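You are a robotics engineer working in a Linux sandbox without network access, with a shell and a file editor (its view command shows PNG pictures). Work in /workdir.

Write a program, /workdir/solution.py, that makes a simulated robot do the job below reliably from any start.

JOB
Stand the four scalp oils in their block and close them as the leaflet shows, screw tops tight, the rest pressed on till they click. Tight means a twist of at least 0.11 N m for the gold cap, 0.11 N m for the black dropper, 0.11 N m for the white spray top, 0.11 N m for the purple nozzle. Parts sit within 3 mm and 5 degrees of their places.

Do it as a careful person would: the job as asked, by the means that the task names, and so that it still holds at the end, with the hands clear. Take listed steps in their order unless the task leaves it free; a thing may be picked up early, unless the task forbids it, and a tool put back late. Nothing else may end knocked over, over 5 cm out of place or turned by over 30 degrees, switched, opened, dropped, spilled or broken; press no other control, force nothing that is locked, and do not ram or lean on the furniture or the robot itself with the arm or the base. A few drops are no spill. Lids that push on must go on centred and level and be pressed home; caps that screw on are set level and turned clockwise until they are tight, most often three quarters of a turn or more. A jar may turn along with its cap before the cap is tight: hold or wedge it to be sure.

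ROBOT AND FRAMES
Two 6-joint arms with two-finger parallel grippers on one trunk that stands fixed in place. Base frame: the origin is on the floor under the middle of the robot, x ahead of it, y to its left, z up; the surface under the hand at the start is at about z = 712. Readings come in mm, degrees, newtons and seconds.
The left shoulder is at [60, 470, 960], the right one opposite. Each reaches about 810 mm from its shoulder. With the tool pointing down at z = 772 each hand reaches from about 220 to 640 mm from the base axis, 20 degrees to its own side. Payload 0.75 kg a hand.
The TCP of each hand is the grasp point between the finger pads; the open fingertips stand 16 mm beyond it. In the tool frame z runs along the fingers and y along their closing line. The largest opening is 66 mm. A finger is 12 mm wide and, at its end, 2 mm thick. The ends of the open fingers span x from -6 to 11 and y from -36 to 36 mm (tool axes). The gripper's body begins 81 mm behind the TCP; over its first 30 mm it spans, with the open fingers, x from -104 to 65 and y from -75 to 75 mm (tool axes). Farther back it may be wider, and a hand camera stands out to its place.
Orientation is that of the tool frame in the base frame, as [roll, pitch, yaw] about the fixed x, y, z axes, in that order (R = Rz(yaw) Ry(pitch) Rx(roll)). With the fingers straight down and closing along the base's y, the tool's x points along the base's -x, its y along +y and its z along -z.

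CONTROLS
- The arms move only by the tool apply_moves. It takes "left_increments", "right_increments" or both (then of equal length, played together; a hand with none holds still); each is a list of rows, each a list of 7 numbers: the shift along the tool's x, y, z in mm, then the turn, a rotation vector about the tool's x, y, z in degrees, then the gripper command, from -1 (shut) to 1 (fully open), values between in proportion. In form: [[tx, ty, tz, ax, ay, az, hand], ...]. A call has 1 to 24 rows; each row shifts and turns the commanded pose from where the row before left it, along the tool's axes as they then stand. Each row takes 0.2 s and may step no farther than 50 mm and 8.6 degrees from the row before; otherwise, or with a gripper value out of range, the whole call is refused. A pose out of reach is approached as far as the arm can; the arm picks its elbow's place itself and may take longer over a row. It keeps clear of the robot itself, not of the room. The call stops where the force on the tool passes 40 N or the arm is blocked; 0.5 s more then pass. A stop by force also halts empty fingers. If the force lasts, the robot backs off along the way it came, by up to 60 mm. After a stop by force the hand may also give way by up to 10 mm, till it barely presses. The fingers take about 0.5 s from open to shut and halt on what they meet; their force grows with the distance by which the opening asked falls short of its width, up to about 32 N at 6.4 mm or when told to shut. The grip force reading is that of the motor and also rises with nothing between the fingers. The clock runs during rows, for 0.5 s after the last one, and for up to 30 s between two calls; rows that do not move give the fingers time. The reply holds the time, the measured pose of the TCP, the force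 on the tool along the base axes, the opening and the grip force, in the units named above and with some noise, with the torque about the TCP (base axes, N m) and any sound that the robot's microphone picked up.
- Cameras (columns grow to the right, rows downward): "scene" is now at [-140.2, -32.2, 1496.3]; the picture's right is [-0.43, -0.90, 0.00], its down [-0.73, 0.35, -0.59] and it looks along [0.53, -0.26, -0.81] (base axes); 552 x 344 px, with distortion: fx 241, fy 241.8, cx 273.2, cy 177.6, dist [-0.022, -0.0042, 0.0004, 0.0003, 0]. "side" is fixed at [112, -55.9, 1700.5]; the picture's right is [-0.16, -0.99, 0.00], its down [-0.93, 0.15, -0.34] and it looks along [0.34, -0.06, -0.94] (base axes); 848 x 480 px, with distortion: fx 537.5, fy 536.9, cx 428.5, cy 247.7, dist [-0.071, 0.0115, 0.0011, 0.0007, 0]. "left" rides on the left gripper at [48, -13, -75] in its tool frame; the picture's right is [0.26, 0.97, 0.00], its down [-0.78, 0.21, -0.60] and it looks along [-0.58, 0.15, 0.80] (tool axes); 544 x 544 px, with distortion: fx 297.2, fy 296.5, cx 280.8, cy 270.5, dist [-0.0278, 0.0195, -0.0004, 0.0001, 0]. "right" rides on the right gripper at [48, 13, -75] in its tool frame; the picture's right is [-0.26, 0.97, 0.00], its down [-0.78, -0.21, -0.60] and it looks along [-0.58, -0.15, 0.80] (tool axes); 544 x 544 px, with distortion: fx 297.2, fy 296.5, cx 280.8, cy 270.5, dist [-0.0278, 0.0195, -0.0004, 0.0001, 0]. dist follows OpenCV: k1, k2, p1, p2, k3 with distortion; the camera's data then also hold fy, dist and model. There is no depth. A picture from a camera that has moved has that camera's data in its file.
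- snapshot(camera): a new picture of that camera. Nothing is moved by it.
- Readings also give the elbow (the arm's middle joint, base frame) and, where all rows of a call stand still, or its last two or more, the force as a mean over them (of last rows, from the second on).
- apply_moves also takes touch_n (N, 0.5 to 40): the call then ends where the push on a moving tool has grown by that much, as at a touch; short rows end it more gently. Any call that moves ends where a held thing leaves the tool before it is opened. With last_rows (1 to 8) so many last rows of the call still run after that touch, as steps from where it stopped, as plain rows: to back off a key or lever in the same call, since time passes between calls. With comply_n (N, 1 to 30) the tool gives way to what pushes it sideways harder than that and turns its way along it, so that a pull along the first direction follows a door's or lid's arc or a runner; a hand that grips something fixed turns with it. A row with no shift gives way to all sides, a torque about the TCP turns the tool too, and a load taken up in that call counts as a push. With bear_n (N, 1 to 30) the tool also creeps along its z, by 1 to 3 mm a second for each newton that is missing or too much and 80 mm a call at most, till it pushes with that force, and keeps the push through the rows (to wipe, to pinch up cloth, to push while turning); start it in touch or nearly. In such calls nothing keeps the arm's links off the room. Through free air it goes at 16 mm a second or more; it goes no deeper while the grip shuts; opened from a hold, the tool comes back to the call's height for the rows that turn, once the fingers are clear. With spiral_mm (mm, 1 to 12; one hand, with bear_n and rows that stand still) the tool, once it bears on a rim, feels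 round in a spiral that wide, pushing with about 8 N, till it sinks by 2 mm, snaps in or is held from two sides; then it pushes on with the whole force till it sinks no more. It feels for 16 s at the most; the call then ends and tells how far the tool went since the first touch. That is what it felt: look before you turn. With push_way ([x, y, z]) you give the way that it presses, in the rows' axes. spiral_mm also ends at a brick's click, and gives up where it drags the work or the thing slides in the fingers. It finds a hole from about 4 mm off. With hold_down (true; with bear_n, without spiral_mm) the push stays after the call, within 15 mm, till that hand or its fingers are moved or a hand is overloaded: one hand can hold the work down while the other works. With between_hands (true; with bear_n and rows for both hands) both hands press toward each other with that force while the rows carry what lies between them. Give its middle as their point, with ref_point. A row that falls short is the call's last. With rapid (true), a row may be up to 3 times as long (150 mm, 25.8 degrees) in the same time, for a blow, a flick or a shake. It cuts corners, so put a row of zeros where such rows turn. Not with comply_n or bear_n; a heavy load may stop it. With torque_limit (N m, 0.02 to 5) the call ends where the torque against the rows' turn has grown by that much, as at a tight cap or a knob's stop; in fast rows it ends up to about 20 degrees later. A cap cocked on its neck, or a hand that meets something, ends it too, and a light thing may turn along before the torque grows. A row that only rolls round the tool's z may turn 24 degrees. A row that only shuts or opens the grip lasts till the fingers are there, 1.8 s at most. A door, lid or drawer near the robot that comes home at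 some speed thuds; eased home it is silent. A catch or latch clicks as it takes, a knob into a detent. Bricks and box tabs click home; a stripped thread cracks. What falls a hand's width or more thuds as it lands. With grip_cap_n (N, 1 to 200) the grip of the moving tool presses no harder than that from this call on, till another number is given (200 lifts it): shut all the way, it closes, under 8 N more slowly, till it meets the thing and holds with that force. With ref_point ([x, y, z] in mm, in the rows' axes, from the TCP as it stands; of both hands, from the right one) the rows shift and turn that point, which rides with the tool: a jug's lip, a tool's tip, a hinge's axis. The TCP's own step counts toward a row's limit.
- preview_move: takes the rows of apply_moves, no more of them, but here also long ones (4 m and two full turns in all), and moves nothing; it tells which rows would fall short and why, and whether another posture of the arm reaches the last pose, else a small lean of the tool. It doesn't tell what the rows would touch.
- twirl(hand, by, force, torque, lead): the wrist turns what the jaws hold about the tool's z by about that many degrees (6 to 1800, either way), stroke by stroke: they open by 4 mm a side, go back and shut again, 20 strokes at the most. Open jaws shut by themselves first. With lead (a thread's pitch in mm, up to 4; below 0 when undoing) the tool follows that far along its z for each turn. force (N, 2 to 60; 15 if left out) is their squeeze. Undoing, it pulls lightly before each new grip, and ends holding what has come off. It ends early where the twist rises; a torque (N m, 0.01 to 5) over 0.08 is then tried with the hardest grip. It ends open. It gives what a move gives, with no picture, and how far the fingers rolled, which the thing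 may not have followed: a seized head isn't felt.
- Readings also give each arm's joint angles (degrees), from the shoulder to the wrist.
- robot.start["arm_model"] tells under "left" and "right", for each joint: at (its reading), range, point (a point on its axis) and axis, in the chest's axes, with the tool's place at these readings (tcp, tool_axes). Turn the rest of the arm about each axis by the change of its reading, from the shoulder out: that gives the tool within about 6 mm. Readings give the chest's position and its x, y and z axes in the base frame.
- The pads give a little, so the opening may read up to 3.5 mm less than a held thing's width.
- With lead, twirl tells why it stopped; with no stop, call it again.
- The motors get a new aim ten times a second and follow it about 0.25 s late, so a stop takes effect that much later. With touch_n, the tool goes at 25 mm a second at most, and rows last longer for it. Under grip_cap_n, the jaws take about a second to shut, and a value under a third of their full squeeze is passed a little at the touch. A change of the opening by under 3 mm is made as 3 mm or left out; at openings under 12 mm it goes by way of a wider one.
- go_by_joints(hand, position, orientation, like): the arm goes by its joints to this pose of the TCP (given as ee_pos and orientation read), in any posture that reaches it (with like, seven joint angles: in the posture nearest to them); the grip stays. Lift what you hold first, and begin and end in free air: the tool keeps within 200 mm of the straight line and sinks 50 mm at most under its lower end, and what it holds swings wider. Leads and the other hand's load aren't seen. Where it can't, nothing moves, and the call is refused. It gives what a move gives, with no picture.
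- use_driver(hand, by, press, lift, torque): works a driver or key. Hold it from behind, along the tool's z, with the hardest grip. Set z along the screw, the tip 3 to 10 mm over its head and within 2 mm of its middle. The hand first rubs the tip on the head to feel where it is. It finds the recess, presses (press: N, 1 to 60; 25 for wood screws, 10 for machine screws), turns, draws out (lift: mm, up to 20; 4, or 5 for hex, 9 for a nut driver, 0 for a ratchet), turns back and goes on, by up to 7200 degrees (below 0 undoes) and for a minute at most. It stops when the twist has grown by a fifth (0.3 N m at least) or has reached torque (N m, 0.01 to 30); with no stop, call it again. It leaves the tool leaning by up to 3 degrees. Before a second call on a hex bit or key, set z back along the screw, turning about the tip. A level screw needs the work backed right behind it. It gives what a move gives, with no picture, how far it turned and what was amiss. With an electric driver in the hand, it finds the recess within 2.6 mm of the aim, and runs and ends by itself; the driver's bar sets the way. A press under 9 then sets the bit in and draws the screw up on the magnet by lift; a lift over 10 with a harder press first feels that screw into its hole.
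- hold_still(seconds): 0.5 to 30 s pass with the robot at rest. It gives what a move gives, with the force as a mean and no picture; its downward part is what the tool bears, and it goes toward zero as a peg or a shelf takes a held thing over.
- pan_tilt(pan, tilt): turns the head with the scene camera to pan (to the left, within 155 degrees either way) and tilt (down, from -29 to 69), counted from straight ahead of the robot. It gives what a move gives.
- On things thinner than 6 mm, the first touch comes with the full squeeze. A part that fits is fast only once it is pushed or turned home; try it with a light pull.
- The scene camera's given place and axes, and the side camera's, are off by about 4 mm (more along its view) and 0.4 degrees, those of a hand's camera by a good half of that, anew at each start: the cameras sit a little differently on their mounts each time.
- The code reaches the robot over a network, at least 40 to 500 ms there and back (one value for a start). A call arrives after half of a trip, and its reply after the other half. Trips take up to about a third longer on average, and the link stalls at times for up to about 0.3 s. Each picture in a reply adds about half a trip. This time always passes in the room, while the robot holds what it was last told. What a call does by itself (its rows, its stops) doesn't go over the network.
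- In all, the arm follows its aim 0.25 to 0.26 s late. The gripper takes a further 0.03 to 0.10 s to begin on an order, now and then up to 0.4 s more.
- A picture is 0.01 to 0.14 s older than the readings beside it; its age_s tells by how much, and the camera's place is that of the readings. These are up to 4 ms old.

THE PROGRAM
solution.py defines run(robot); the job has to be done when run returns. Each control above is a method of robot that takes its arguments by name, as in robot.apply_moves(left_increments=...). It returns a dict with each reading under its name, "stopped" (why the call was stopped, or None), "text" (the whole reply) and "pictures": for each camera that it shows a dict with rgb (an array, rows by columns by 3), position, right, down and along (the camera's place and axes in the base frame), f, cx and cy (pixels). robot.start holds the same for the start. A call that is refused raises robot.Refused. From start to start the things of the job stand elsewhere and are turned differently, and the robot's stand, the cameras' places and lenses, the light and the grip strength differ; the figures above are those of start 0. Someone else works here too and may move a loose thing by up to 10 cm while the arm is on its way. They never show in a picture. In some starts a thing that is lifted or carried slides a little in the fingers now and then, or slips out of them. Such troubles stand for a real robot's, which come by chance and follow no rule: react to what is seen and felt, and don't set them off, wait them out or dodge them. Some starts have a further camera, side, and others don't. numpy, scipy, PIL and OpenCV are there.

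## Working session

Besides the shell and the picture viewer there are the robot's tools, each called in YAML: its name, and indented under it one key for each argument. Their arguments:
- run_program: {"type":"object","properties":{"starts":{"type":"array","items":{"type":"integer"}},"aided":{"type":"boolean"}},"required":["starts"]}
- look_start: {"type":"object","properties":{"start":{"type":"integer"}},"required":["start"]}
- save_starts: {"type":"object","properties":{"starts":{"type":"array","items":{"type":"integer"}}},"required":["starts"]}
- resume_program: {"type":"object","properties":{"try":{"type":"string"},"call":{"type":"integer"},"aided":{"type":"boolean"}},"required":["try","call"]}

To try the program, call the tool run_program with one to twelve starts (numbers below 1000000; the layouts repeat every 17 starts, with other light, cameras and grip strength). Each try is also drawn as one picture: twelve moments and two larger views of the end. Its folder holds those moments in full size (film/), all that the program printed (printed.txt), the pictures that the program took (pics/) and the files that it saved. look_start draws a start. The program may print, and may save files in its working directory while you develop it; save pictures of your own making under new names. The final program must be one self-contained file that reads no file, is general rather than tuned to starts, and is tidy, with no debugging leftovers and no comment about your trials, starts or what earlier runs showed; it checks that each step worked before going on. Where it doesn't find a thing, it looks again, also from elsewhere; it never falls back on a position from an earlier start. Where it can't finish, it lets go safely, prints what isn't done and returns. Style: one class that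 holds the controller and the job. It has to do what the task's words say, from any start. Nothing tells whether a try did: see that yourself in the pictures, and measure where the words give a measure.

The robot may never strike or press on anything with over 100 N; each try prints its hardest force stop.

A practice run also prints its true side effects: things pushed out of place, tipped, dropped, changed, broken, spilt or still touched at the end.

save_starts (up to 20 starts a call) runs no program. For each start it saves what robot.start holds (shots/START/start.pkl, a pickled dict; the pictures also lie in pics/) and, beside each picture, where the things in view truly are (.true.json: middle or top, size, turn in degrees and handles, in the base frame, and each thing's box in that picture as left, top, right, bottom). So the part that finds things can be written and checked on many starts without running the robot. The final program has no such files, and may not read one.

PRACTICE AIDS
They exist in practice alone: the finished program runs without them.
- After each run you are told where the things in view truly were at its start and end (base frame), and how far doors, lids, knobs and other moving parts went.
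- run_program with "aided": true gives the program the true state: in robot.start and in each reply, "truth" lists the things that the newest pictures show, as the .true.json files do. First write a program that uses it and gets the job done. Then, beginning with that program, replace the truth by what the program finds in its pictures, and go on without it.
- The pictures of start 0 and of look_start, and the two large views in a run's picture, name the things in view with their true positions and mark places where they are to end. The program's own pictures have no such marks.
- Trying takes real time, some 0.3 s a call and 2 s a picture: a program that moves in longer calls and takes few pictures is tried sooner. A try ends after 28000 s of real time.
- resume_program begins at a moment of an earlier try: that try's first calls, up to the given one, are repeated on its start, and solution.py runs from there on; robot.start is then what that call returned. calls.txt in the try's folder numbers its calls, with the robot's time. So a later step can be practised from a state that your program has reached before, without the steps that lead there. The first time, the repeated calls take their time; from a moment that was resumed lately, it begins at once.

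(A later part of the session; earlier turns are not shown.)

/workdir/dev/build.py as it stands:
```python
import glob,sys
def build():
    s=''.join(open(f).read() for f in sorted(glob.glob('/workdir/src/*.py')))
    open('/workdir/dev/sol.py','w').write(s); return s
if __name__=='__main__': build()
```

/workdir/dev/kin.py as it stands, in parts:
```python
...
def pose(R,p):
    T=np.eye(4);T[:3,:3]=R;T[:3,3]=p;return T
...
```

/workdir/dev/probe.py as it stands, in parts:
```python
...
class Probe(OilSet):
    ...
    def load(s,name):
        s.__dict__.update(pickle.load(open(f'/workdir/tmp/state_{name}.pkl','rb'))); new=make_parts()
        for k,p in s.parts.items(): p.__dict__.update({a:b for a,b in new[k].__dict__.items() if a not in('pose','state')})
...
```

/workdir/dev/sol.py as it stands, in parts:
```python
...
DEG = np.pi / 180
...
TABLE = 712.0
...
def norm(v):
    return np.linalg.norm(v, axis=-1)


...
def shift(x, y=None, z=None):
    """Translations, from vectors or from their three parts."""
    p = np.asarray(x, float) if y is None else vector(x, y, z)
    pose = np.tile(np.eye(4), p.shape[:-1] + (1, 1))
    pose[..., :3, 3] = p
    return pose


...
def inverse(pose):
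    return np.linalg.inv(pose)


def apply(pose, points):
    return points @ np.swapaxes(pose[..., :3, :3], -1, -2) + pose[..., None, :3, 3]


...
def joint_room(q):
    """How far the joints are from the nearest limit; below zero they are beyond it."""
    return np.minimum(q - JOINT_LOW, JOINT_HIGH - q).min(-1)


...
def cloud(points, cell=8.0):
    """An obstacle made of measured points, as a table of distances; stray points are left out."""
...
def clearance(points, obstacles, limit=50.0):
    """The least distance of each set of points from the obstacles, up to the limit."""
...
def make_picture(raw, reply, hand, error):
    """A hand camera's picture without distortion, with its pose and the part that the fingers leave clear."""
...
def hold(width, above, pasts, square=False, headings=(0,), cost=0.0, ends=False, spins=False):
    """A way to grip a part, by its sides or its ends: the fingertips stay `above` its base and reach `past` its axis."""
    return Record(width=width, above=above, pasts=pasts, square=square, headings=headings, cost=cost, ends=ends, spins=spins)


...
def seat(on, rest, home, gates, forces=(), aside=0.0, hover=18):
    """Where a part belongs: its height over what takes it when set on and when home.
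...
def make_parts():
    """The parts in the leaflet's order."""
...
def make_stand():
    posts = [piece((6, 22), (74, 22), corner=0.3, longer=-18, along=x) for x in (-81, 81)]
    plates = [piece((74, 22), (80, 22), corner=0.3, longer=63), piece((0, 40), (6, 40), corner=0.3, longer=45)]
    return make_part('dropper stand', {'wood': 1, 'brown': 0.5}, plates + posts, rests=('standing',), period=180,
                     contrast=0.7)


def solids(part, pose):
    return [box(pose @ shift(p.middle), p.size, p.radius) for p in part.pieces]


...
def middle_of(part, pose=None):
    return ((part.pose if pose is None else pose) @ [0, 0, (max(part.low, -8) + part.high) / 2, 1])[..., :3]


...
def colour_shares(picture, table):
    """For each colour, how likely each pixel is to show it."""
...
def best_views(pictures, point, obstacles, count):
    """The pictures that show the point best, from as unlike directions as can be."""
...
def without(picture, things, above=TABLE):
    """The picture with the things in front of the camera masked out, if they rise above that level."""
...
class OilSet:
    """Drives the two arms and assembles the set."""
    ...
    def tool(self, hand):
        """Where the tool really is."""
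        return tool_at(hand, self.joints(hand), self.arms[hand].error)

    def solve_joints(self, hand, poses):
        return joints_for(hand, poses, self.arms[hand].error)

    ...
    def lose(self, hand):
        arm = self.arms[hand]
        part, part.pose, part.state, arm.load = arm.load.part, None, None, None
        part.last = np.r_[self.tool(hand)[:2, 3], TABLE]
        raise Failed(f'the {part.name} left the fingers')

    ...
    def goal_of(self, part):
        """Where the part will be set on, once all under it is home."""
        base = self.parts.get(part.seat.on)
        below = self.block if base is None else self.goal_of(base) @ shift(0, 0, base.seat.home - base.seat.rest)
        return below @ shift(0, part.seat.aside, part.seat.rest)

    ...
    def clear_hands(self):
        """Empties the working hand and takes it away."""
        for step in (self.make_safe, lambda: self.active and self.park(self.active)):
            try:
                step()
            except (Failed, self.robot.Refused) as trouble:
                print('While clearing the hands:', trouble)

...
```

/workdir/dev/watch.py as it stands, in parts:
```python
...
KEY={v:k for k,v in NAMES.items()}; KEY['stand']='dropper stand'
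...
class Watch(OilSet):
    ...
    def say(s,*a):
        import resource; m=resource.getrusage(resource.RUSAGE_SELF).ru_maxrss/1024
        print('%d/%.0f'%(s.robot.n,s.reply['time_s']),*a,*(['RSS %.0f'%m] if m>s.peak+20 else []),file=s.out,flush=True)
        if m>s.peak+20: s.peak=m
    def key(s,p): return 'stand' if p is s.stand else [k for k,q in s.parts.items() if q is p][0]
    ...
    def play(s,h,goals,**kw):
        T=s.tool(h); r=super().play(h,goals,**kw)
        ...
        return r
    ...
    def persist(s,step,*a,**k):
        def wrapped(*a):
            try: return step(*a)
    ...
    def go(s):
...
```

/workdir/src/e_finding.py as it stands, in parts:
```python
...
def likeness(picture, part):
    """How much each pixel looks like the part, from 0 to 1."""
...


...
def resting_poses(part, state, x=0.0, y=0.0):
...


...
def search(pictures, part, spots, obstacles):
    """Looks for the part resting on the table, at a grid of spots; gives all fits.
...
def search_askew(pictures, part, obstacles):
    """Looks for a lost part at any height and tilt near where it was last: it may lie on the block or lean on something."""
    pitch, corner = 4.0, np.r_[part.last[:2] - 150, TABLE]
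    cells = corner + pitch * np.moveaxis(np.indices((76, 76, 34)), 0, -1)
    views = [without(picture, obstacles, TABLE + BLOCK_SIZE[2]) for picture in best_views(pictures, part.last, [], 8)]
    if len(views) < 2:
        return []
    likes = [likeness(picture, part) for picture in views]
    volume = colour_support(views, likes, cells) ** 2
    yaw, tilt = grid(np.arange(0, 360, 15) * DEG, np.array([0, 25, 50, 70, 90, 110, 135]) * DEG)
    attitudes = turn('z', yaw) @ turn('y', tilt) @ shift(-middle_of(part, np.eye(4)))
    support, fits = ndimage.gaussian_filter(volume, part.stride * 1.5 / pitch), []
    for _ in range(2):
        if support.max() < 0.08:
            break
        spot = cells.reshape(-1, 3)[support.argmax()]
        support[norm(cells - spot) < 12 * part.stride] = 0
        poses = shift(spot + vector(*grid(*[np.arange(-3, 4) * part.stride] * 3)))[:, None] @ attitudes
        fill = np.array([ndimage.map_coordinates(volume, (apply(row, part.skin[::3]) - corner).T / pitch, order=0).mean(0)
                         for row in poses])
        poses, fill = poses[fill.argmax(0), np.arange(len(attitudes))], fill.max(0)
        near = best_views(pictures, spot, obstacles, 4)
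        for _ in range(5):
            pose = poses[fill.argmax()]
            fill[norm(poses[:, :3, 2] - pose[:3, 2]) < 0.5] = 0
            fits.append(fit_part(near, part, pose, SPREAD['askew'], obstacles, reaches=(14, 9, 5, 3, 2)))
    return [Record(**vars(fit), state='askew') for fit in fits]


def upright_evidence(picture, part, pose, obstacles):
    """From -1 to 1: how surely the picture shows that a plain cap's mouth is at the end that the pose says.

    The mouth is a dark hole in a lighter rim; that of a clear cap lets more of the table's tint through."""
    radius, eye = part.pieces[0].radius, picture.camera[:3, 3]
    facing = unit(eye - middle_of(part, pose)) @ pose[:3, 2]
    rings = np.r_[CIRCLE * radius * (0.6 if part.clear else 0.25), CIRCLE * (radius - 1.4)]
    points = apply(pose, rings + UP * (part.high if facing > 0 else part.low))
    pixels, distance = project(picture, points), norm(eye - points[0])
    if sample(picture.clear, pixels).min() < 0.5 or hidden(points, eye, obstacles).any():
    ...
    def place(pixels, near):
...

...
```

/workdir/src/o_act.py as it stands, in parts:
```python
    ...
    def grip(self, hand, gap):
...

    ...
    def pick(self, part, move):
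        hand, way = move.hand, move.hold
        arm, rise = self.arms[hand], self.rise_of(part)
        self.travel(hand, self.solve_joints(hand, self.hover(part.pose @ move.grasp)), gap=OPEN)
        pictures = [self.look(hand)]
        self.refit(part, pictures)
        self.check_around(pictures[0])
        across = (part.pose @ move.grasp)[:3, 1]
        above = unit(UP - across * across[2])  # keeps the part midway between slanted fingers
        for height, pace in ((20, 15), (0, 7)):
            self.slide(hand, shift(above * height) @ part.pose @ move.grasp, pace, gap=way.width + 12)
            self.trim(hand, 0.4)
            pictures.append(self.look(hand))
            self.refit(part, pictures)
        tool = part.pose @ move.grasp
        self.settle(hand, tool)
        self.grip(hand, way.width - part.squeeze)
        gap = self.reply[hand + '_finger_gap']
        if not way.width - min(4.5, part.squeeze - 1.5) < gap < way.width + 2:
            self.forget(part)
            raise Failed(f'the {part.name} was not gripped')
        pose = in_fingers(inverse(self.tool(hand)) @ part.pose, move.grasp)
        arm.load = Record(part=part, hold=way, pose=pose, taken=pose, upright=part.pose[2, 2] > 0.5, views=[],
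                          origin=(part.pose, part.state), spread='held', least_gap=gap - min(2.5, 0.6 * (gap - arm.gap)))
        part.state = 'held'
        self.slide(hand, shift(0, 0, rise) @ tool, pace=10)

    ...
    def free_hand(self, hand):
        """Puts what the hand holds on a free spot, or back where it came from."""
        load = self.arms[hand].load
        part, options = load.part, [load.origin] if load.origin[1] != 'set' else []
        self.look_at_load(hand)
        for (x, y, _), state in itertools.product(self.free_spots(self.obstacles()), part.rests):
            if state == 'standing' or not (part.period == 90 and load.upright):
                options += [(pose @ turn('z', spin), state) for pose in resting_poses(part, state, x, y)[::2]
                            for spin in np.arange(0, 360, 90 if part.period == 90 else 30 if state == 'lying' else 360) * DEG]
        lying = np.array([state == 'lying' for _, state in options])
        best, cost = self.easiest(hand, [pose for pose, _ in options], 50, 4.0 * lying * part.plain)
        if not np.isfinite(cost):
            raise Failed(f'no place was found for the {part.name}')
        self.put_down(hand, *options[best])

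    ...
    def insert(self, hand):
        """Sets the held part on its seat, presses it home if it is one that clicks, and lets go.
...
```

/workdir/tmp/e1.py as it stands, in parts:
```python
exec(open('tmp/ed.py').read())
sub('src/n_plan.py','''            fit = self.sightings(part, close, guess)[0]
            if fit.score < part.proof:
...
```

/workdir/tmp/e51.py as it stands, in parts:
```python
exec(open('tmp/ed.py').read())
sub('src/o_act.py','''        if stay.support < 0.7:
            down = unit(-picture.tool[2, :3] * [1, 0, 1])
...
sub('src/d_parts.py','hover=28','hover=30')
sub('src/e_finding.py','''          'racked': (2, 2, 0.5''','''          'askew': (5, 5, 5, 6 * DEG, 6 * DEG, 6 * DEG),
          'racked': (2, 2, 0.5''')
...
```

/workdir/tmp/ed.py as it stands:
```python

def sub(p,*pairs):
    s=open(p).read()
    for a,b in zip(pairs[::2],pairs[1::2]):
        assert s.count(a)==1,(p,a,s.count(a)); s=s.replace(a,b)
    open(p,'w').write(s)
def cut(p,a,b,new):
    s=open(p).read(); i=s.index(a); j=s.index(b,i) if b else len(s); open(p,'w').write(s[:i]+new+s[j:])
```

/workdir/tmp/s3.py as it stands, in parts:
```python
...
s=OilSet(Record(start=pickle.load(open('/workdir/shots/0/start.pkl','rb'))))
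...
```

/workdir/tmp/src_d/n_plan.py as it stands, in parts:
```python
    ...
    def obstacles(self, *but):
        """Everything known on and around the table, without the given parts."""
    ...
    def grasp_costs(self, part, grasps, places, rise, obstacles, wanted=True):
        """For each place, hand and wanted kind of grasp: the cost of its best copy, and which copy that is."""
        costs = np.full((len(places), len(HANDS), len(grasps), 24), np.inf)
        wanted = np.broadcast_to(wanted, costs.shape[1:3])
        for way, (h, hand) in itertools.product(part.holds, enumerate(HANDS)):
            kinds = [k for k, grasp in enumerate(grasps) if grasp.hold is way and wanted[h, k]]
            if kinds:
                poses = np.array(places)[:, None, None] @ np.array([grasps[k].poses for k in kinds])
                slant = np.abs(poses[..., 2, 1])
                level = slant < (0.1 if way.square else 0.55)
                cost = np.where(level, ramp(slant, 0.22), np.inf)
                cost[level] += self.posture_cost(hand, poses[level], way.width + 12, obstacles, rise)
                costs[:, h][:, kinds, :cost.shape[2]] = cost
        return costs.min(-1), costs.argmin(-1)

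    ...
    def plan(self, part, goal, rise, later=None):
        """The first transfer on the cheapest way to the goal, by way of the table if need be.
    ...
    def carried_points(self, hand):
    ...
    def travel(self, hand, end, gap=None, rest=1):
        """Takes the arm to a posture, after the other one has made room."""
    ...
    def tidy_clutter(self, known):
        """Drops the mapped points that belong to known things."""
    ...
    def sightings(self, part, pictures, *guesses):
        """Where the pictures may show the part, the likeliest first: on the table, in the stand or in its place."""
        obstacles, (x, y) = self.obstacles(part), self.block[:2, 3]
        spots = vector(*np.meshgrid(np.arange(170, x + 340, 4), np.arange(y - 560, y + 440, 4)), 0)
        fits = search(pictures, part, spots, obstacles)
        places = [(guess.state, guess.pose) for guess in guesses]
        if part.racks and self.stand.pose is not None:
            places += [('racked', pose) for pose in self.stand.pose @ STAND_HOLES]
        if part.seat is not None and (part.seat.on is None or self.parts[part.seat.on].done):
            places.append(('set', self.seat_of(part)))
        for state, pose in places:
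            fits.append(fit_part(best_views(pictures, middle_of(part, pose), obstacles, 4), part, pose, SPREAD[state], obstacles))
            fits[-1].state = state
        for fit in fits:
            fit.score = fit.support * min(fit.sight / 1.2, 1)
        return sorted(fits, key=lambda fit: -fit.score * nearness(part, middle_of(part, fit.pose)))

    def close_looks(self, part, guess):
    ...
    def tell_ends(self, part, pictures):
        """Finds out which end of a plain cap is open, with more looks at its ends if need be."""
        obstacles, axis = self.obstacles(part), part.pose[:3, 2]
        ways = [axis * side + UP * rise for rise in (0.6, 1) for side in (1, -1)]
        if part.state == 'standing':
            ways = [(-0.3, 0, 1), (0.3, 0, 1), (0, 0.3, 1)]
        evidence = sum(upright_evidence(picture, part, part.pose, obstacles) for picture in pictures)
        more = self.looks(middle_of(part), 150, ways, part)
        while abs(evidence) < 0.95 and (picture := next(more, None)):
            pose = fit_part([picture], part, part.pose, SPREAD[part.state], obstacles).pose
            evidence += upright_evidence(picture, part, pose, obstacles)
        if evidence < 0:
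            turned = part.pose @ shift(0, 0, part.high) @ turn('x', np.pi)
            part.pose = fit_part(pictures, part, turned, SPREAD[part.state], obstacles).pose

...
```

```bash
cd /workdir; cat > tmp/e52.py <<'E'
exec(open('tmp/ed.py').read())
sub('src/e_finding.py','''    likes = [likeness(picture, part) for picture in views]
    volume =''','''    spans = [int(4.5 * part.stride * picture.focus[0] / norm(picture.camera[:3, 3] - part.last)) for picture in views]
    likes = [cv2.morphologyEx(likeness(picture, part), cv2.MORPH_CLOSE, np.ones((span, span)))  # fills in labels
             for picture, span in zip(views, spans)]
    volume =''')
E
python3 tmp/e52.py; python3 dev/build.py; python3 tmp/s3.py | tail -15
```

```text
1.0152640342712402
1.14 3.7 [518.9  60.  767. ] [ 0.91 -0.01  0.41] [-0.91  0.01]
0.34 3.7 [518.7  59.  765.6] [-0.97  0.21 -0.11] [-0.99 -0.05]
0.22 3.4 [513.2  72.3 754.4] [-0.87 -0.46  0.18] [-0.96 -0.23]
0.34 3.7 [517.2  62.  767. ] [-0.88 -0.04 -0.47] [-0.88 -0.04]
0.35 3.6 [518.2  62.5 758.5] [-0.99 -0.06  0.08] [-0.99 -0.09]
0.05 3.2 [448.5  90.9 791.2] [0.76 0.55 0.34] [-0.87  0.37]
0.08 2.5 [477.1 175.7 832.7] [-0.51 -0.85  0.17] [-0.96 -0.22]
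0.05 3.6 [484.5 119.2 821.1] [-0.45  0.83  0.33] [-0.94  0.09]
0.05 3.2 [486.4 154.7 839.2] [-0.77 -0.24 -0.59] [-0.72 -0.37]
0.03 2.8 [438.8 138.4 856.6] [ 0.75 -0.09 -0.66] [-0.75 -0.04]
standing 0.26 3.8 [541.95  61.7  756.58]
lying 0.22 3.1 [530.62  62.76 736.59]
lying 0.22 3.1 [530.62  62.76 736.59]
lying 0.22 3.1 [530.51  62.74 736.65]
```

```bash
cd /workdir; cat > tmp/e53.py <<'E'
exec(open('tmp/ed.py').read())
sub('src/e_finding.py','''    return [Record(**vars(fit), state='askew') for fit in fits]

''','''    return [Record(**vars(fit), state='askew') for fit in fits]


def is_propped(part, pose, obstacles):
    """Whether the pose is no plain rest on the table, and something known is there to hold the part in it."""
    flat = [resting_poses(part, state)[0] for state in part.rests]
    if any(abs(middle_of(part, pose - rest)[2]) < 4 and abs(abs(pose[2, 2]) - abs(rest[2, 2])) < 0.2 for rest in flat):
        return False
    points = apply(pose, part.points)
    return points[:, 2].min() > TABLE - 4 and clearance(points, [o for o in obstacles[1:] if o.field is None]) < 5

''')
sub('src/n_plan.py','''        """Where the pictures may show the part, the likeliest first: on the table, in the stand or in its place."""''',
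'''        """Where the pictures may show the part, the likeliest first: on the table, in the stand, in its place or askew."""''',
'''        fits = search(pictures, part, spots, obstacles)
''','''        fits = search(pictures, part, spots, obstacles)
        if part.last is not None and part is not self.stand:
            fits += search_askew(pictures, part, obstacles)
''','''        for fit in fits:
            fit.score = fit.support * min(fit.sight / 1.2, 1)
''','''        for fit in fits:
            odds = 0.85 * is_propped(part, fit.pose, obstacles) if fit.state == 'askew' else 1
            fit.score = odds * fit.support * min(fit.sight / 1.2, 1)
''','''level = slant < (0.1 if way.square else 0.55)''','''level = slant < (0.1 if way.square and part.state != 'askew' else 0.55)''',
'''        if part.state == 'standing':
            ways = [(-0.3''','''        if abs(axis[2]) > 0.8:
            ways = [(-0.3''')
sub('src/o_act.py','upright=part.pose[2, 2] > 0.5','upright=part.pose[2, 2] > 0.99',
"[load.origin] if load.origin[1] != 'set' else []","[] if load.origin[1] in ('set', 'askew') else [load.origin]")
E
python3 tmp/e53.py; python3 dev/build.py; cat >> tmp/s3.py <<'E'
f=s.sightings(g,P)[0]; g.pose,g.state=f.pose,f.state
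s.fixtures['clutter']=cloud(s.clutter); s.tidy_clutter(solids(g,g.pose))
m=s.plan(g,s.goal_of(g),g.seat.rise); print(m.hand,m.lean/DEG,m.hold.width,m.state,m.cost)
E
python3 tmp/s3.py | tail -5
cat >> dev/watch.py <<'E'
class Fumbler(Dropper):
    """practice only: lets chosen parts fall over the block"""
    def bring(s,h,place,rise):
        arm=s.arms[h]; load=arm.load; k=s.key(load.part)
        if k in s.todrop and s.stage.startswith('set'):
            s.todrop.remove(k); r=s.rng; a=r.uniform(0,7); d=r.choice([4,10,20,35]); z=r.choice([0,20,60])
            for d,z in ((d,z),(d,60),(3,0)):
                T=shift(d*np.cos(a),d*np.sin(a),rise+z)@place@inverse(load.pose); q=s.solve_joints(h,T)
                if joint_room(q)>0 and clearance(apply(T,s.carried_points(h)),s.obstacles())>10: break
            s.travel(h,q); arm.load=None; s.grip(h,load.hold.width+10); s.play(h,[],rest=5); arm.load=load; s.say('DROP',k,d,z,s.tool(h)[:3,3].round()); s.lose(h)
        Watch.bring(s,h,place,rise)
class BottleFumbler(Fumbler):
    def work(s):
        try:
            for step,k in itertools.product((s.fetch_early,s.mount),('brown','blue','green','pink')): s.persist(step,s.parts[k])
            print('bottles done')
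        except GivenUp as e: print('Stopped',e)
        s.clear_hands()
E
cat > tmp/fumble.py <<'E'
import sys; sys.path.insert(0,'/workdir/dev')
from watch import *
def run(robot): BottleFumbler(robot,['brown','green','blue','pink'],4).go()
E
cp tmp/fumble.py solution.py
```

```text
askew 1.14 3.7 [518.51  58.06 766.97]
askew 0.35 3.6 [517.83  60.59 758.5 ]
askew 0.34 3.7 [518.27  57.07 765.65]
askew 0.34 3.7 [516.8   60.04 766.96]
left 95.0 38 lying 10.132622384369803
```

run_program:
  starts: [170,171,172,173,174,175]
  aided: true

```text
start 170: the program ran to its end; ended at 1361 s after 715 calls; force stops 0; side effects: none; picture: runs/052_start170/film.png
truly, at the start (base frame, mm): brown square bottle middle [453.0, -65.0, 752.0], turned 140.0 degrees; blue square bottle middle [659.0, 83.0, 752.0], turned -73.0 degrees; green square bottle middle [455.0, 94.0, 760.0], turned 139.0 degrees; pink square bottle middle [654.0, -18.0, 762.0], turned -118.0 degrees; roller ball plug middle [556.0, -213.0, 795.0], turned 1.0 degrees; gold cap middle [357.0, -182.0, 724.0], turned -89.0 degrees; black dropper middle [557.0, -268.0, 787.0], turned 1.0 degrees; white spray top middle [558.0, -323.0, 776.0], turned 1.0 degrees; clear spray cover middle [388.0, 4.0, 724.0], turned -151.0 degrees; purple nozzle middle [617.0, -442.0, 723.0], turned 8.0 degrees; red tip cap middle [459.0, -173.0, 719.0], turned 151.0 degrees; brass leg middle [396.0, -650.0, 765.0], turned 0.0 degrees; copper spoon middle [396.0, -792.0, 720.0], turned 90.0 degrees; brass leg middle [396.0, -600.0, 765.0], turned 0.0 degrees; marble bottle block middle [546.0, -10.0, 729.0], turned -90.0 degrees; red candle cup middle [396.0, -935.0, 727.0], turned 0.0 degrees
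truly, at the end (base frame, mm): brown square bottle middle [493.0, 92.0, 725.0], turned 109.0 degrees; blue square bottle middle [659.0, 83.0, 752.0], turned -73.0 degrees; green square bottle middle [452.0, 96.0, 760.0], turned 145.0 degrees; pink square bottle middle [359.0, -88.0, 762.0], turned 179.0 degrees; roller ball plug middle [556.0, -213.0, 795.0], turned 1.0 degrees; gold cap middle [357.0, -182.0, 724.0], turned -89.0 degrees; black dropper middle [557.0, -268.0, 787.0], turned 1.0 degrees; white spray top middle [558.0, -323.0, 776.0], turned 1.0 degrees; clear spray cover middle [388.0, 4.0, 724.0], turned -151.0 degrees; purple nozzle middle [617.0, -442.0, 723.0], turned 8.0 degrees; red tip cap middle [459.0, -173.0, 719.0], turned 151.0 degrees; brass leg middle [396.0, -500.0, 765.0], turned 0.0 degrees; brass leg middle [396.0, -550.0, 765.0], turned 0.0 degrees; brass leg middle [396.0, -600.0, 765.0], turned 0.0 degrees; brass leg middle [396.0, -650.0, 765.0], turned 0.0 degrees; leg block middle [396.0, -575.0, 722.0], turned -90.0 degrees
435 s: the brown bottle left the fingers
563 s: no way was found to move the brown bottle
699 s: no way was found to move the brown bottle
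825 s: no way was found to move the brown bottle
953 s: no way was found to move the brown bottle
1092 s: no way was found to move the brown bottle
1224 s: no way was found to move the brown bottle
1352 s: no way was found to move the brown bottle
Stopped a step failed too often
calls 715 pics 308 sim 1361.3 real 787 cpu 176

start 171: the program ran to its end; ended at 1116 s after 703 calls; force stops 0; side effects: none; picture: runs/052_start171/film.png
truly, at the start (base frame, mm): brown square bottle middle [572.0, 323.0, 752.0], turned -37.0 degrees; blue square bottle middle [330.0, 140.0, 752.0], turned -135.0 degrees; green square bottle middle [414.0, 160.0, 760.0], turned -90.0 degrees; pink square bottle middle [590.0, 66.0, 762.0], turned 123.0 degrees; roller ball plug middle [549.0, -108.0, 795.0], turned -5.0 degrees; gold cap middle [511.0, 268.0, 724.0], turned -167.0 degrees; black dropper middle [544.0, -163.0, 787.0], turned -5.0 degrees; white spray top middle [539.0, -218.0, 776.0], turned -5.0 degrees; clear spray cover middle [342.0, -193.0, 724.0], turned 50.0 degrees; purple nozzle middle [405.0, 42.0, 723.0], turned -129.0 degrees; red tip cap middle [322.0, -2.0, 719.0], turned 30.0 degrees; marble bottle block middle [496.0, 90.0, 729.0], turned -90.0 degrees; dropper stand middle [544.0, -163.0, 752.0], turned -95.0 degrees; brass leg middle [346.0, -400.0, 765.0], turned 0.0 degrees; brass leg middle [346.0, -450.0, 765.0], turned 0.0 degrees; leaflet middle [782.0, 119.0, 845.0], turned -99.0 degrees
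truly, at the end (base frame, mm): brown square bottle middle [496.0, 186.0, 760.0], turned -90.0 degrees; blue square bottle middle [497.0, 123.0, 760.0], turned -180.0 degrees; green square bottle middle [496.0, 61.0, 768.0], turned 0.0 degrees; pink square bottle middle [497.0, -6.0, 770.0], turned 90.0 degrees; roller ball plug middle [549.0, -108.0, 795.0], turned -5.0 degrees; gold cap middle [511.0, 268.0, 724.0], turned -167.0 degrees; black dropper middle [544.0, -163.0, 787.0], turned -5.0 degrees; white spray top middle [539.0, -218.0, 776.0], turned -5.0 degrees; clear spray cover middle [342.0, -193.0, 724.0], turned 50.0 degrees; purple nozzle middle [405.0, 42.0, 723.0], turned -129.0 degrees; red tip cap middle [322.0, -2.0, 719.0], turned 30.0 degrees; brass leg middle [346.0, -500.0, 765.0], turned 0.0 degrees; brass leg middle [346.0, -450.0, 765.0], turned 0.0 degrees; brass leg middle [346.0, -550.0, 765.0], turned 0.0 degrees; brass leg middle [346.0, -400.0, 765.0], turned 0.0 degrees; leg block middle [346.0, -475.0, 722.0], turned -90.0 degrees
345 s: the brown bottle left the fingers
509 s: the blue bottle left the fingers
744 s: the green bottle left the fingers
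938 s: the pink bottle left the fingers
bottles done
calls 703 pics 258 sim 1115.8 real 715 cpu 139

start 172: the program ran to its end; ended at 1696 s after 1083 calls; force stops 0; side effects: none; picture: runs/052_start172/film.png
truly, at the start (base frame, mm): brown square bottle middle [293.0, 278.0, 752.0], turned -164.0 degrees; blue square bottle middle [466.0, 391.0, 752.0], turned 19.0 degrees; green square bottle middle [328.0, 177.0, 760.0], turned -72.0 degrees; pink square bottle middle [302.0, 425.0, 762.0], turned -97.0 degrees; roller ball plug middle [468.0, -46.0, 795.0], turned -5.0 degrees; gold cap middle [352.0, -111.0, 724.0], turned -134.0 degrees; black dropper middle [464.0, -101.0, 787.0], turned -5.0 degrees; white spray top middle [460.0, -156.0, 776.0], turned -5.0 degrees; clear spray cover middle [534.0, 161.0, 724.0], turned 120.0 degrees; purple nozzle middle [354.0, -240.0, 723.0], turned -60.0 degrees; red tip cap middle [536.0, -198.0, 719.0], turned 172.0 degrees; copper spoon middle [296.0, -642.0, 720.0], turned 90.0 degrees; warmer base middle [446.0, -660.0, 722.0], turned -90.0 degrees; red candle cup middle [296.0, -785.0, 727.0], turned 0.0 degrees; brass leg middle [296.0, -500.0, 765.0], turned 0.0 degrees; white bowl middle [456.0, -850.0, 744.0], turned 0.0 degrees
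truly, at the end (base frame, mm): brown square bottle middle [446.0, 235.0, 760.0], turned -180.0 degrees; blue square bottle middle [447.0, 174.0, 760.0], turned 90.0 degrees; green square bottle middle [446.0, 110.0, 768.0], turned -90.0 degrees; pink square bottle middle [556.0, 67.0, 733.0], turned 20.0 degrees; roller ball plug middle [468.0, -46.0, 795.0], turned -5.0 degrees; gold cap middle [352.0, -111.0, 724.0], turned -134.0 degrees; black dropper middle [464.0, -101.0, 787.0], turned -5.0 degrees; white spray top middle [460.0, -156.0, 776.0], turned -5.0 degrees; clear spray cover middle [533.0, 159.0, 724.0], turned 119.0 degrees; purple nozzle middle [354.0, -240.0, 723.0], turned -60.0 degrees; red tip cap middle [536.0, -198.0, 719.0], turned 172.0 degrees; brass leg middle [296.0, -500.0, 765.0], turned 0.0 degrees; brass leg middle [296.0, -450.0, 765.0], turned 0.0 degrees; brass leg middle [296.0, -400.0, 765.0], turned 0.0 degrees; brass leg middle [296.0, -350.0, 765.0], turned 0.0 degrees; leg block middle [296.0, -425.0, 722.0], turned -90.0 degrees
326 s: the brown bottle left the fingers
478 s: the blue bottle left the fingers
681 s: the green bottle left the fingers
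847 s: the pink bottle left the fingers
957 s: no way was found to move the pink bottle
1081 s: no way was found to move the pink bottle
1201 s: no way was found to move the pink bottle
1324 s: no way was found to move the pink bottle
1445 s: no way was found to move the pink bottle
1562 s: no way was found to move the pink bottle
1685 s: no way was found to move the pink bottle
Stopped a step failed too often
calls 1083 pics 439 sim 1696.1 real 1096 cpu 252

start 173: the program ran to its end; ended at 1313 s after 688 calls; force stops 0; side effects: none; picture: runs/052_start173/film.png
truly, at the start (base frame, mm): brown square bottle middle [563.0, 222.0, 752.0], turned -43.0 degrees; blue square bottle middle [358.0, 483.0, 752.0], turned 70.0 degrees; green square bottle middle [311.0, 235.0, 760.0], turned -37.0 degrees; pink square bottle middle [335.0, 407.0, 762.0], turned 57.0 degrees; roller ball plug middle [529.0, -10.0, 795.0], turned 15.0 degrees; gold cap middle [446.0, -105.0, 724.0], turned -11.0 degrees; black dropper middle [543.0, -63.0, 787.0], turned 15.0 degrees; white spray top middle [557.0, -116.0, 776.0], turned 15.0 degrees; clear spray cover middle [356.0, -214.0, 724.0], turned -121.0 degrees; purple nozzle middle [546.0, 125.0, 723.0], turned 32.0 degrees; red tip cap middle [434.0, -40.0, 719.0], turned -10.0 degrees; brass leg middle [296.0, -300.0, 765.0], turned 0.0 degrees; marble bottle block middle [446.0, 190.0, 729.0], turned -90.0 degrees; dropper stand middle [543.0, -63.0, 752.0], turned -75.0 degrees; brass leg middle [296.0, -350.0, 765.0], turned 0.0 degrees; brass leg middle [296.0, -400.0, 765.0], turned 0.0 degrees
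truly, at the end (base frame, mm): brown square bottle middle [445.0, 285.0, 760.0], turned -90.0 degrees; blue square bottle middle [447.0, 223.0, 760.0], turned -90.0 degrees; green square bottle middle [446.0, 159.0, 768.0], turned 0.0 degrees; pink square bottle middle [447.0, 93.0, 770.0], turned 0.0 degrees; roller ball plug middle [529.0, -10.0, 795.0], turned 15.0 degrees; gold cap middle [446.0, -105.0, 724.0], turned -11.0 degrees; black dropper middle [543.0, -63.0, 787.0], turned 15.0 degrees; white spray top middle [557.0, -116.0, 776.0], turned 15.0 degrees; clear spray cover middle [356.0, -214.0, 724.0], turned -121.0 degrees; purple nozzle middle [546.0, 125.0, 723.0], turned 32.0 degrees; red tip cap middle [434.0, -40.0, 719.0], turned -10.0 degrees; brass leg middle [296.0, -450.0, 765.0], turned 0.0 degrees; brass leg middle [296.0, -400.0, 765.0], turned 0.0 degrees; brass leg middle [296.0, -350.0, 765.0], turned 0.0 degrees; copper spoon middle [296.0, -592.0, 720.0], turned 90.0 degrees; brass leg middle [296.0, -300.0, 765.0], turned 0.0 degrees
478 s: the brown bottle left the fingers
681 s: the blue bottle left the fingers
903 s: the green bottle left the fingers
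1111 s: the pink bottle left the fingers
bottles done
calls 688 pics 261 sim 1313.2 real 758 cpu 140

start 174: the program ran to its end; ended at 1322 s after 796 calls; force stops 0; side effects: none; picture: runs/052_start174/film.png
truly, at the start (base frame, mm): brown square bottle middle [414.0, 138.0, 752.0], turned -163.0 degrees; blue square bottle middle [639.0, 422.0, 752.0], turned 145.0 degrees; green square bottle middle [339.0, 86.0, 760.0], turned -47.0 degrees; pink square bottle middle [300.0, 237.0, 762.0], turned 2.0 degrees; roller ball plug middle [545.0, -131.0, 795.0], turned 1.0 degrees; gold cap middle [426.0, 202.0, 724.0], turned -141.0 degrees; black dropper middle [546.0, -186.0, 787.0], turned 1.0 degrees; white spray top middle [546.0, -241.0, 776.0], turned 1.0 degrees; clear spray cover middle [405.0, 4.0, 724.0], turned 165.0 degrees; purple nozzle middle [393.0, -248.0, 723.0], turned 114.0 degrees; red tip cap middle [299.0, 10.0, 719.0], turned 80.0 degrees; copper spoon middle [346.0, -692.0, 720.0], turned 90.0 degrees; brass leg middle [346.0, -550.0, 765.0], turned 0.0 degrees; red candle cup middle [346.0, -835.0, 727.0], turned 0.0 degrees; brass leg middle [346.0, -500.0, 765.0], turned 0.0 degrees; warmer base middle [496.0, -710.0, 722.0], turned -90.0 degrees
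truly, at the end (base frame, mm): brown square bottle middle [496.0, 186.0, 760.0], turned 180.0 degrees; blue square bottle middle [495.0, 124.0, 760.0], turned 90.0 degrees; green square bottle middle [497.0, 60.0, 768.0], turned -90.0 degrees; pink square bottle middle [486.0, -72.0, 750.0], turned -90.0 degrees; roller ball plug middle [545.0, -131.0, 795.0], turned 1.0 degrees; gold cap middle [426.0, 202.0, 724.0], turned -141.0 degrees; black dropper middle [546.0, -186.0, 787.0], turned 1.0 degrees; white spray top middle [546.0, -241.0, 776.0], turned 1.0 degrees; clear spray cover middle [405.0, 4.0, 724.0], turned 165.0 degrees; purple nozzle middle [393.0, -248.0, 723.0], turned 114.0 degrees; red tip cap middle [299.0, 10.0, 719.0], turned 80.0 degrees; brass leg middle [346.0, -500.0, 765.0], turned 0.0 degrees; brass leg middle [346.0, -450.0, 765.0], turned 0.0 degrees; brass leg middle [346.0, -550.0, 765.0], turned 0.0 degrees; brass leg middle [346.0, -400.0, 765.0], turned 0.0 degrees; leg block middle [346.0, -475.0, 722.0], turned -90.0 degrees
358 s: the brown bottle left the fingers
525 s: the blue bottle left the fingers
688 s: the green bottle left the fingers
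874 s: the pink bottle left the fingers
Stopped not found: pink bottle
calls 796 pics 321 sim 1322.2 real 848 cpu 182

start 175: the program ran to its end; ended at 1076 s after 674 calls; force stops 0; side effects: none; picture: runs/052_start175/film.png
truly, at the start (base frame, mm): brown square bottle middle [444.0, 304.0, 752.0], turned 31.0 degrees; blue square bottle middle [570.0, 216.0, 752.0], turned 146.0 degrees; green square bottle middle [618.0, 338.0, 760.0], turned -14.0 degrees; pink square bottle middle [317.0, 157.0, 762.0], turned -107.0 degrees; roller ball plug middle [409.0, -142.0, 795.0], turned 13.0 degrees; gold cap middle [590.0, 107.0, 724.0], turned -65.0 degrees; black dropper middle [422.0, -196.0, 787.0], turned 13.0 degrees; white spray top middle [435.0, -249.0, 776.0], turned 13.0 degrees; clear spray cover middle [313.0, 62.0, 724.0], turned 140.0 degrees; purple nozzle middle [290.0, -161.0, 723.0], turned -65.0 degrees; red tip cap middle [530.0, -261.0, 719.0], turned 71.0 degrees; marble bottle block middle [446.0, 90.0, 729.0], turned -90.0 degrees; dropper stand middle [422.0, -196.0, 752.0], turned -77.0 degrees; brass leg middle [296.0, -400.0, 765.0], turned 0.0 degrees
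truly, at the end (base frame, mm): brown square bottle middle [446.0, 186.0, 760.0], turned 0.0 degrees; blue square bottle middle [446.0, 124.0, 760.0], turned 90.0 degrees; green square bottle middle [446.0, 59.0, 768.0], turned -90.0 degrees; pink square bottle middle [446.0, -6.0, 770.0], turned 180.0 degrees; roller ball plug middle [409.0, -142.0, 795.0], turned 13.0 degrees; gold cap middle [590.0, 107.0, 724.0], turned -65.0 degrees; black dropper middle [422.0, -196.0, 787.0], turned 13.0 degrees; white spray top middle [435.0, -249.0, 776.0], turned 13.0 degrees; clear spray cover middle [313.0, 62.0, 724.0], turned 140.0 degrees; purple nozzle middle [290.0, -161.0, 723.0], turned -65.0 degrees; red tip cap middle [530.0, -261.0, 719.0], turned 71.0 degrees; brass leg middle [296.0, -500.0, 765.0], turned 0.0 degrees; brass leg middle [296.0, -450.0, 765.0], turned 0.0 degrees; brass leg middle [296.0, -550.0, 765.0], turned 0.0 degrees; brass leg middle [296.0, -400.0, 765.0], turned 0.0 degrees; leg block middle [296.0, -475.0, 722.0], turned -90.0 degrees
361 s: the brown bottle left the fingers
535 s: the blue bottle left the fingers
721 s: the green bottle left the fingers
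904 s: the pink bottle left the fingers
bottles done
calls 674 pics 254 sim 1075.9 real 688 cpu 138
```

```bash
cd /workdir; grep -h -E "DROP|located .*(askew|set)" runs/052_*/log.txt | cut -c1-120; grep -A22 "DROP pink" runs/052_start174/log.txt | cut -c1-200; python3 - <<'E'
import cv2,numpy as np,glob
ims=[]
for n in (170,172,174):
    f=sorted(glob.glob(f'runs/052_start{n}/film/*'))
    print(f[-3:]); im=cv2.imread(f'runs/052_start{n}/film.png'); ims.append(im[600:,:640])
cv2.imwrite('tmp/a.png',np.hstack(ims))
E
```

```text
201/435 DROP brown 10 0 [555. 102. 832.]
167/345 DROP brown 10 20 [506. 179. 857.]
235/440 located brown askew err [0.1 0.  0. ] tilt 0/0  RSS 482
291/509 DROP blue 4 20 [493. 128. 854.]
363/625 located blue askew err [0.3 0.3 0.2] tilt 90/90 dyaw 180 RSS 502
455/744 DROP green 20 20 [508.  75. 866.]
530/868 located green askew err [ 0.3 -0.   0.1] tilt 0/0 
585/938 DROP pink 10 20 [487.  -1. 874.]
656/1054 located pink askew err [ 0.6 -0.1  0.1] tilt 0/0 
168/326 DROP brown 20 0 [424. 250. 834.]
236/415 located brown askew err [-0.1  0.4 -0.2] tilt 0/0  RSS 487
287/478 DROP blue 35 0 [478. 174. 835.]
445/681 DROP green 20 0 [452.  96. 850.]
514/780 located green askew err [ 0.1  0.  -0. ] tilt 0/0 
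570/847 DROP pink 35 20 [474.  60. 872.]
192/478 DROP brown 35 0 [416. 270. 836.]
260/597 located brown askew err [ 0.4 -0.1 -0.1] tilt 0/0  RSS 493
311/681 DROP blue 20 0 [463. 233. 837.]
444/903 DROP green 20 0 [443. 180. 850.]
513/1024 located green askew err [ 0.9  0.6 -0.2] tilt 0/0  RSS 538
565/1111 DROP pink 4 60 [448.  85. 913.]
633/1234 located pink askew err [ 0.5  0.4 -0.6] tilt 27/26 
177/358 DROP brown 35 60 [522. 166. 893.]
245/457 located brown askew err [-0.3  0.1  0.4] tilt 0/0  RSS 485
296/525 DROP blue 20 20 [493. 107. 856.]
366/629 located blue askew err [-0.1  0.3 -0.1] tilt 0/0  RSS 507
414/688 DROP green 20 20 [499.  86. 871.]
485/797 located green askew err [-0.3 -0.5 -0.4] tilt 0/0 
544/874 DROP pink 35 60 [498.  36. 914.]
175/361 DROP brown 20 60 [430. 194. 891.]
243/457 located brown askew err [-0.2  0.4 -0.1] tilt 1/0  RSS 486
300/535 DROP blue 20 0 [465. 133. 833.]
370/645 located blue askew err [ 0.9  0.5 -0.4] tilt 3/0 
428/721 DROP green 35 0 [468.  26. 849.]
500/831 located green askew err [ 0.6 -0.3 -0.7] tilt 0/0  RSS 521
558/904 DROP pink 3 0 [450.  -9. 858.]
629/1015 located pink askew err [ 0.3  0.  -0.2] tilt 26/26  RSS 547
544/874 DROP pink 35 60 [498.  36. 914.]
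544/874 FAILED Failed('the pink bottle left the fingers') ['mount', 'mount', 'transfer', 'insert', 'insert', 'bring', 'lose']
544/874 MAKE SAFE NoneType: None
546/877 == state survey
559/894     off left 0.7 [-3.  -1.2 -1.5] [-61.  20.  91.  45.  77.  41.]
602/947 clutter 12714 bare 353
605/955     off right 0.7 [ 3.7 -0.   2.7] [ -6. -23. 120.   0.  85.  -9.]
606/958     off left 0.7 [-3.8 -1.8  0.1] [-22.  49.  59. -49.  73. -84.]
609/966     off right 0.7 [-2.8 -0.  -3.2] [ 37.  47.  54.  24.  62. 156.]
610/966   sight pink 12 sta [492. -41.] 0.23 3.7 | sta [491. -40.] 0.19 2.9 | sta [490. -39.] 0.18 3.8
612/980     off left 0.7 [-3.6 -0.6 -3.5] [-48.  51.  47.  -2.  68.  60.]
615/987     off right 0.7 [-2.5  1.5 -3.8] [24. 44. 74. 51. 67. 11.]
617/991     off right 0.7 [-3.2  1.3  1.7] [49. 44. 66. -9. 62. 35.]
618/991   sight pink 2 sta [495. -37.] 0.33 1.5 | sta [495. -36.] 0.31 1.5 | sta [494. -35.] 0.28 1.5
618/991 located pink None False
618/991 == state survey
644/1028     off left 0.7 [-1.2 -1.1  3.3] [ -58.   35.   67.    7.   34. -135.]
657/1049     off right 0.7 [-3.1 -1.6  1.9] [ 33. -14. 135. -55.  46. -64.]
674/1065 clutter 10283 bare 350 RSS 600
679/1080     off left 0.7 [-2.5 -3.  -1.4] [-22.  49.  59. -49.  73. -84.]
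683/1088   sight pink 12 lyi [502. -62.] 0.26 3.9 | lyi [499. -63.] 0.24 3.6 | sta [491. -42.] 0.24 3.0
684/1096     off right 0.7 [2.9 1.2 3.8] [ 23.  36. 111. 108.  47.   3.]
686/1100     off right 0.7 [-2.8 -1.3 -2.1] [ -6. -23. 120.   0.  85.  -9.]
['runs/052_start170/film/09_1008s.png', 'runs/052_start170/film/10_1179s.png', 'runs/052_start170/film/11_1361s.png']
['runs/052_start172/film/09_1188s.png', 'runs/052_start172/film/10_1469s.png', 'runs/052_start172/film/11_1696s.png']
['runs/052_start174/film/09_975s.png', 'runs/052_start174/film/10_1142s.png', 'runs/052_start174/film/11_1322s.png']
```

View /workdir/tmp/a.png

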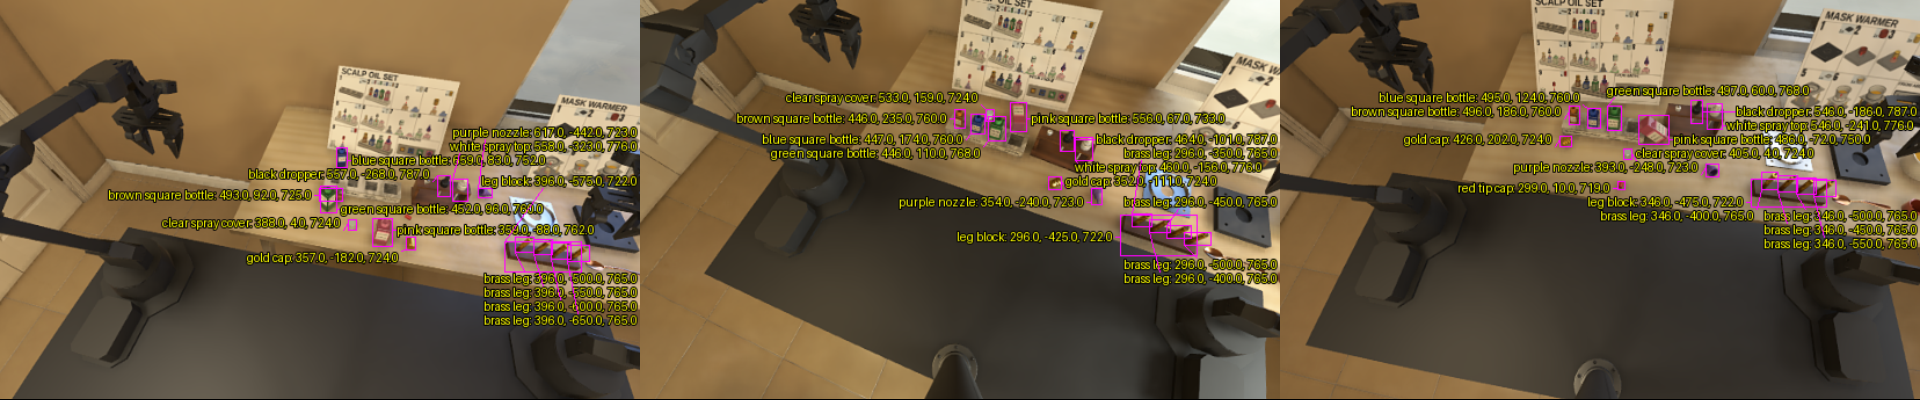

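```bash
cd /workdir; grep -E "located|sight" runs/052_start170/log.txt | tail -3 | cut -c1-160; grep -E "located|sight" runs/052_start172/log.txt | tail -3 | cut -c1-160; cat > tmp/rs.py <<'E'
"""offline: state and pictures of an aided try"""
import sys; sys.path.insert(0,'/workdir/dev')
from watch import *
st0=pickle.load(open('/workdir/shots/0/start.pkl','rb'))
def state(run,n):
    fs=sorted(glob.glob(f'/workdir/runs/{run}/state_*.pkl'),key=lambda f:int(f.split('_')[-1][:-4]))
    f=[f for f in fs if int(f.split('_')[-1][:-4])<=n][-1]
    s=OilSet(Record(start=st0)); s.__dict__.update(pickle.load(open(f,'rb'))); new={**make_parts(),'stand':make_stand()}
    for k,p in {**s.parts,'stand':s.stand}.items(): p.__dict__.update({a:b for a,b in new[k].__dict__.items() if a not in('pose','state','done','last')})
    if len(s.clutter): s.fixtures['clutter']=cloud(s.clutter)
    return s
def shots(run): return pickle.load(open(f'/workdir/runs/{run}/shots.pkl','rb'))
def pic(s):
    p=make_picture({**s['raw'],'rgb':cv2.imdecode(s['raw']['rgb'],1)},s['reply'],s['hand'],s['error']); p.shares=colour_shares(p,s['table']); p.n=s['n']; return p
def survey_pics(S,n0,n1):
    A=[s for s in S if n0<=s['n']<=n1]; return [pic(s) for s in [a for a in A if a['stage']=='survey'][::3]+[a for a in A if a['stage']!='survey'][:3]]
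def world(S):
    b=[s['seen']['marble bottle block'] for s in S if 'marble bottle block' in s['seen']][0]; return S[-1]['block']@inverse(shift(*b['centre'][:2],746))
def truth(S,k,n): return [s['seen'][KEY[k]] for s in S if s['n']<=n and KEY[k] in s['seen']][-1]
E
cat > tmp/s4.py <<'E'
exec(open('tmp/rs.py').read())
run='052_start174'; s=state(run,546); S=shots(run); P=survey_pics(S,546,610); g=s.parts['pink']; W=world(S)
t=truth(S,'pink',610); print(t['centre'],t['yaw'],t['tilt'],g.last)
obs=s.obstacles(g)
for f in search_askew(P,g,obs): print('%.2f %.1f'%(f.support,f.sight),(inverse(W)@np.r_[middle_of(g,f.pose),1])[:3].round(1),f.pose[:3,2],f.pose[2,:2],is_propped(g,f.pose,obs))
V=best_views(P,g.last,[],8); cv2.imwrite('tmp/a.png',np.vstack([np.hstack([cv2.resize((p.rgb*(.4+.6*without(p,obs,746).clear[...,None])).astype(np.uint8),(400,400)) for p in V[i:i+4]]) for i in (0,4)])[...,::-1])
E
python3 tmp/s4.py
```

```text
706/1330   sight brown 12 lyi [492. 100.] 0.96 3.9 | lyi [493. 100.] 0.94 4.1 | lyi [493. 114.] 0.45 3.1
712/1352   sight brown 2 lyi [493. 100.] 0.85 1.7 | lyi [493. 100.] 0.84 1.7 | lyi [492.  99.] 0.83 1.7
712/1352 located brown lying err [ 0.2 -0.2  0.3] tilt 90/90 dyaw -111
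1073/1664   sight pink 12 lyi [554.  70.] 1.11 4.7 | lyi [554.  70.] 1.11 4.7 | lyi [554.  70.] 1.11 4.7
1080/1685   sight pink 2 lyi [554.  70.] 0.99 2.0 | lyi [554.  70.] 0.98 2.0 | lyi [554.  70.] 0.98 2.0
1080/1685 located pink lying err [ 0.4  0.7 -0.3] tilt 90/90 dyaw 90
[486.0, -72.0, 750.0] -90.0 126 [498.42  35.92 712.  ]
1.04 3.8 [486.4 -72.  749.9] [ 0.   -0.81 -0.59] [-0.81 -0.01] False
0.40 3.9 [486.1 -65.1 755.5] [-0.04  0.75  0.66] [-0.75 -0.01] False
0.23 3.4 [499.4 -58.2 750.2] [-0.51  0.4   0.76] [-0.64 -0.09] False
0.16 3.6 [497.1 -32.9 787.5] [-0.54 -0.5  -0.67] [-0.71 -0.21] True
0.28 3.0 [495.4 -49.  745.1] [-0.46  0.08  0.88] [-0.47 -0.  ] False
0.15 2.5 [671.5 106.5 804.3] [-0.72  0.08 -0.69] [-0.72 -0.13] False
0.09 2.1 [597.  123.9 760.1] [ 0.63 -0.45  0.63] [-0.43 -0.64] False
0.12 2.3 [618.3  88.5 749. ] [0.75 0.63 0.21] [-0.96  0.18] False
0.13 2.3 [634.5 142.2 796.4] [ 0.36 -0.72 -0.59] [-0.81 -0.03] False
0.10 2.7 [661.1  84.2 760.6] [-0.55  0.5   0.67] [-0.74  0.1 ] False
```

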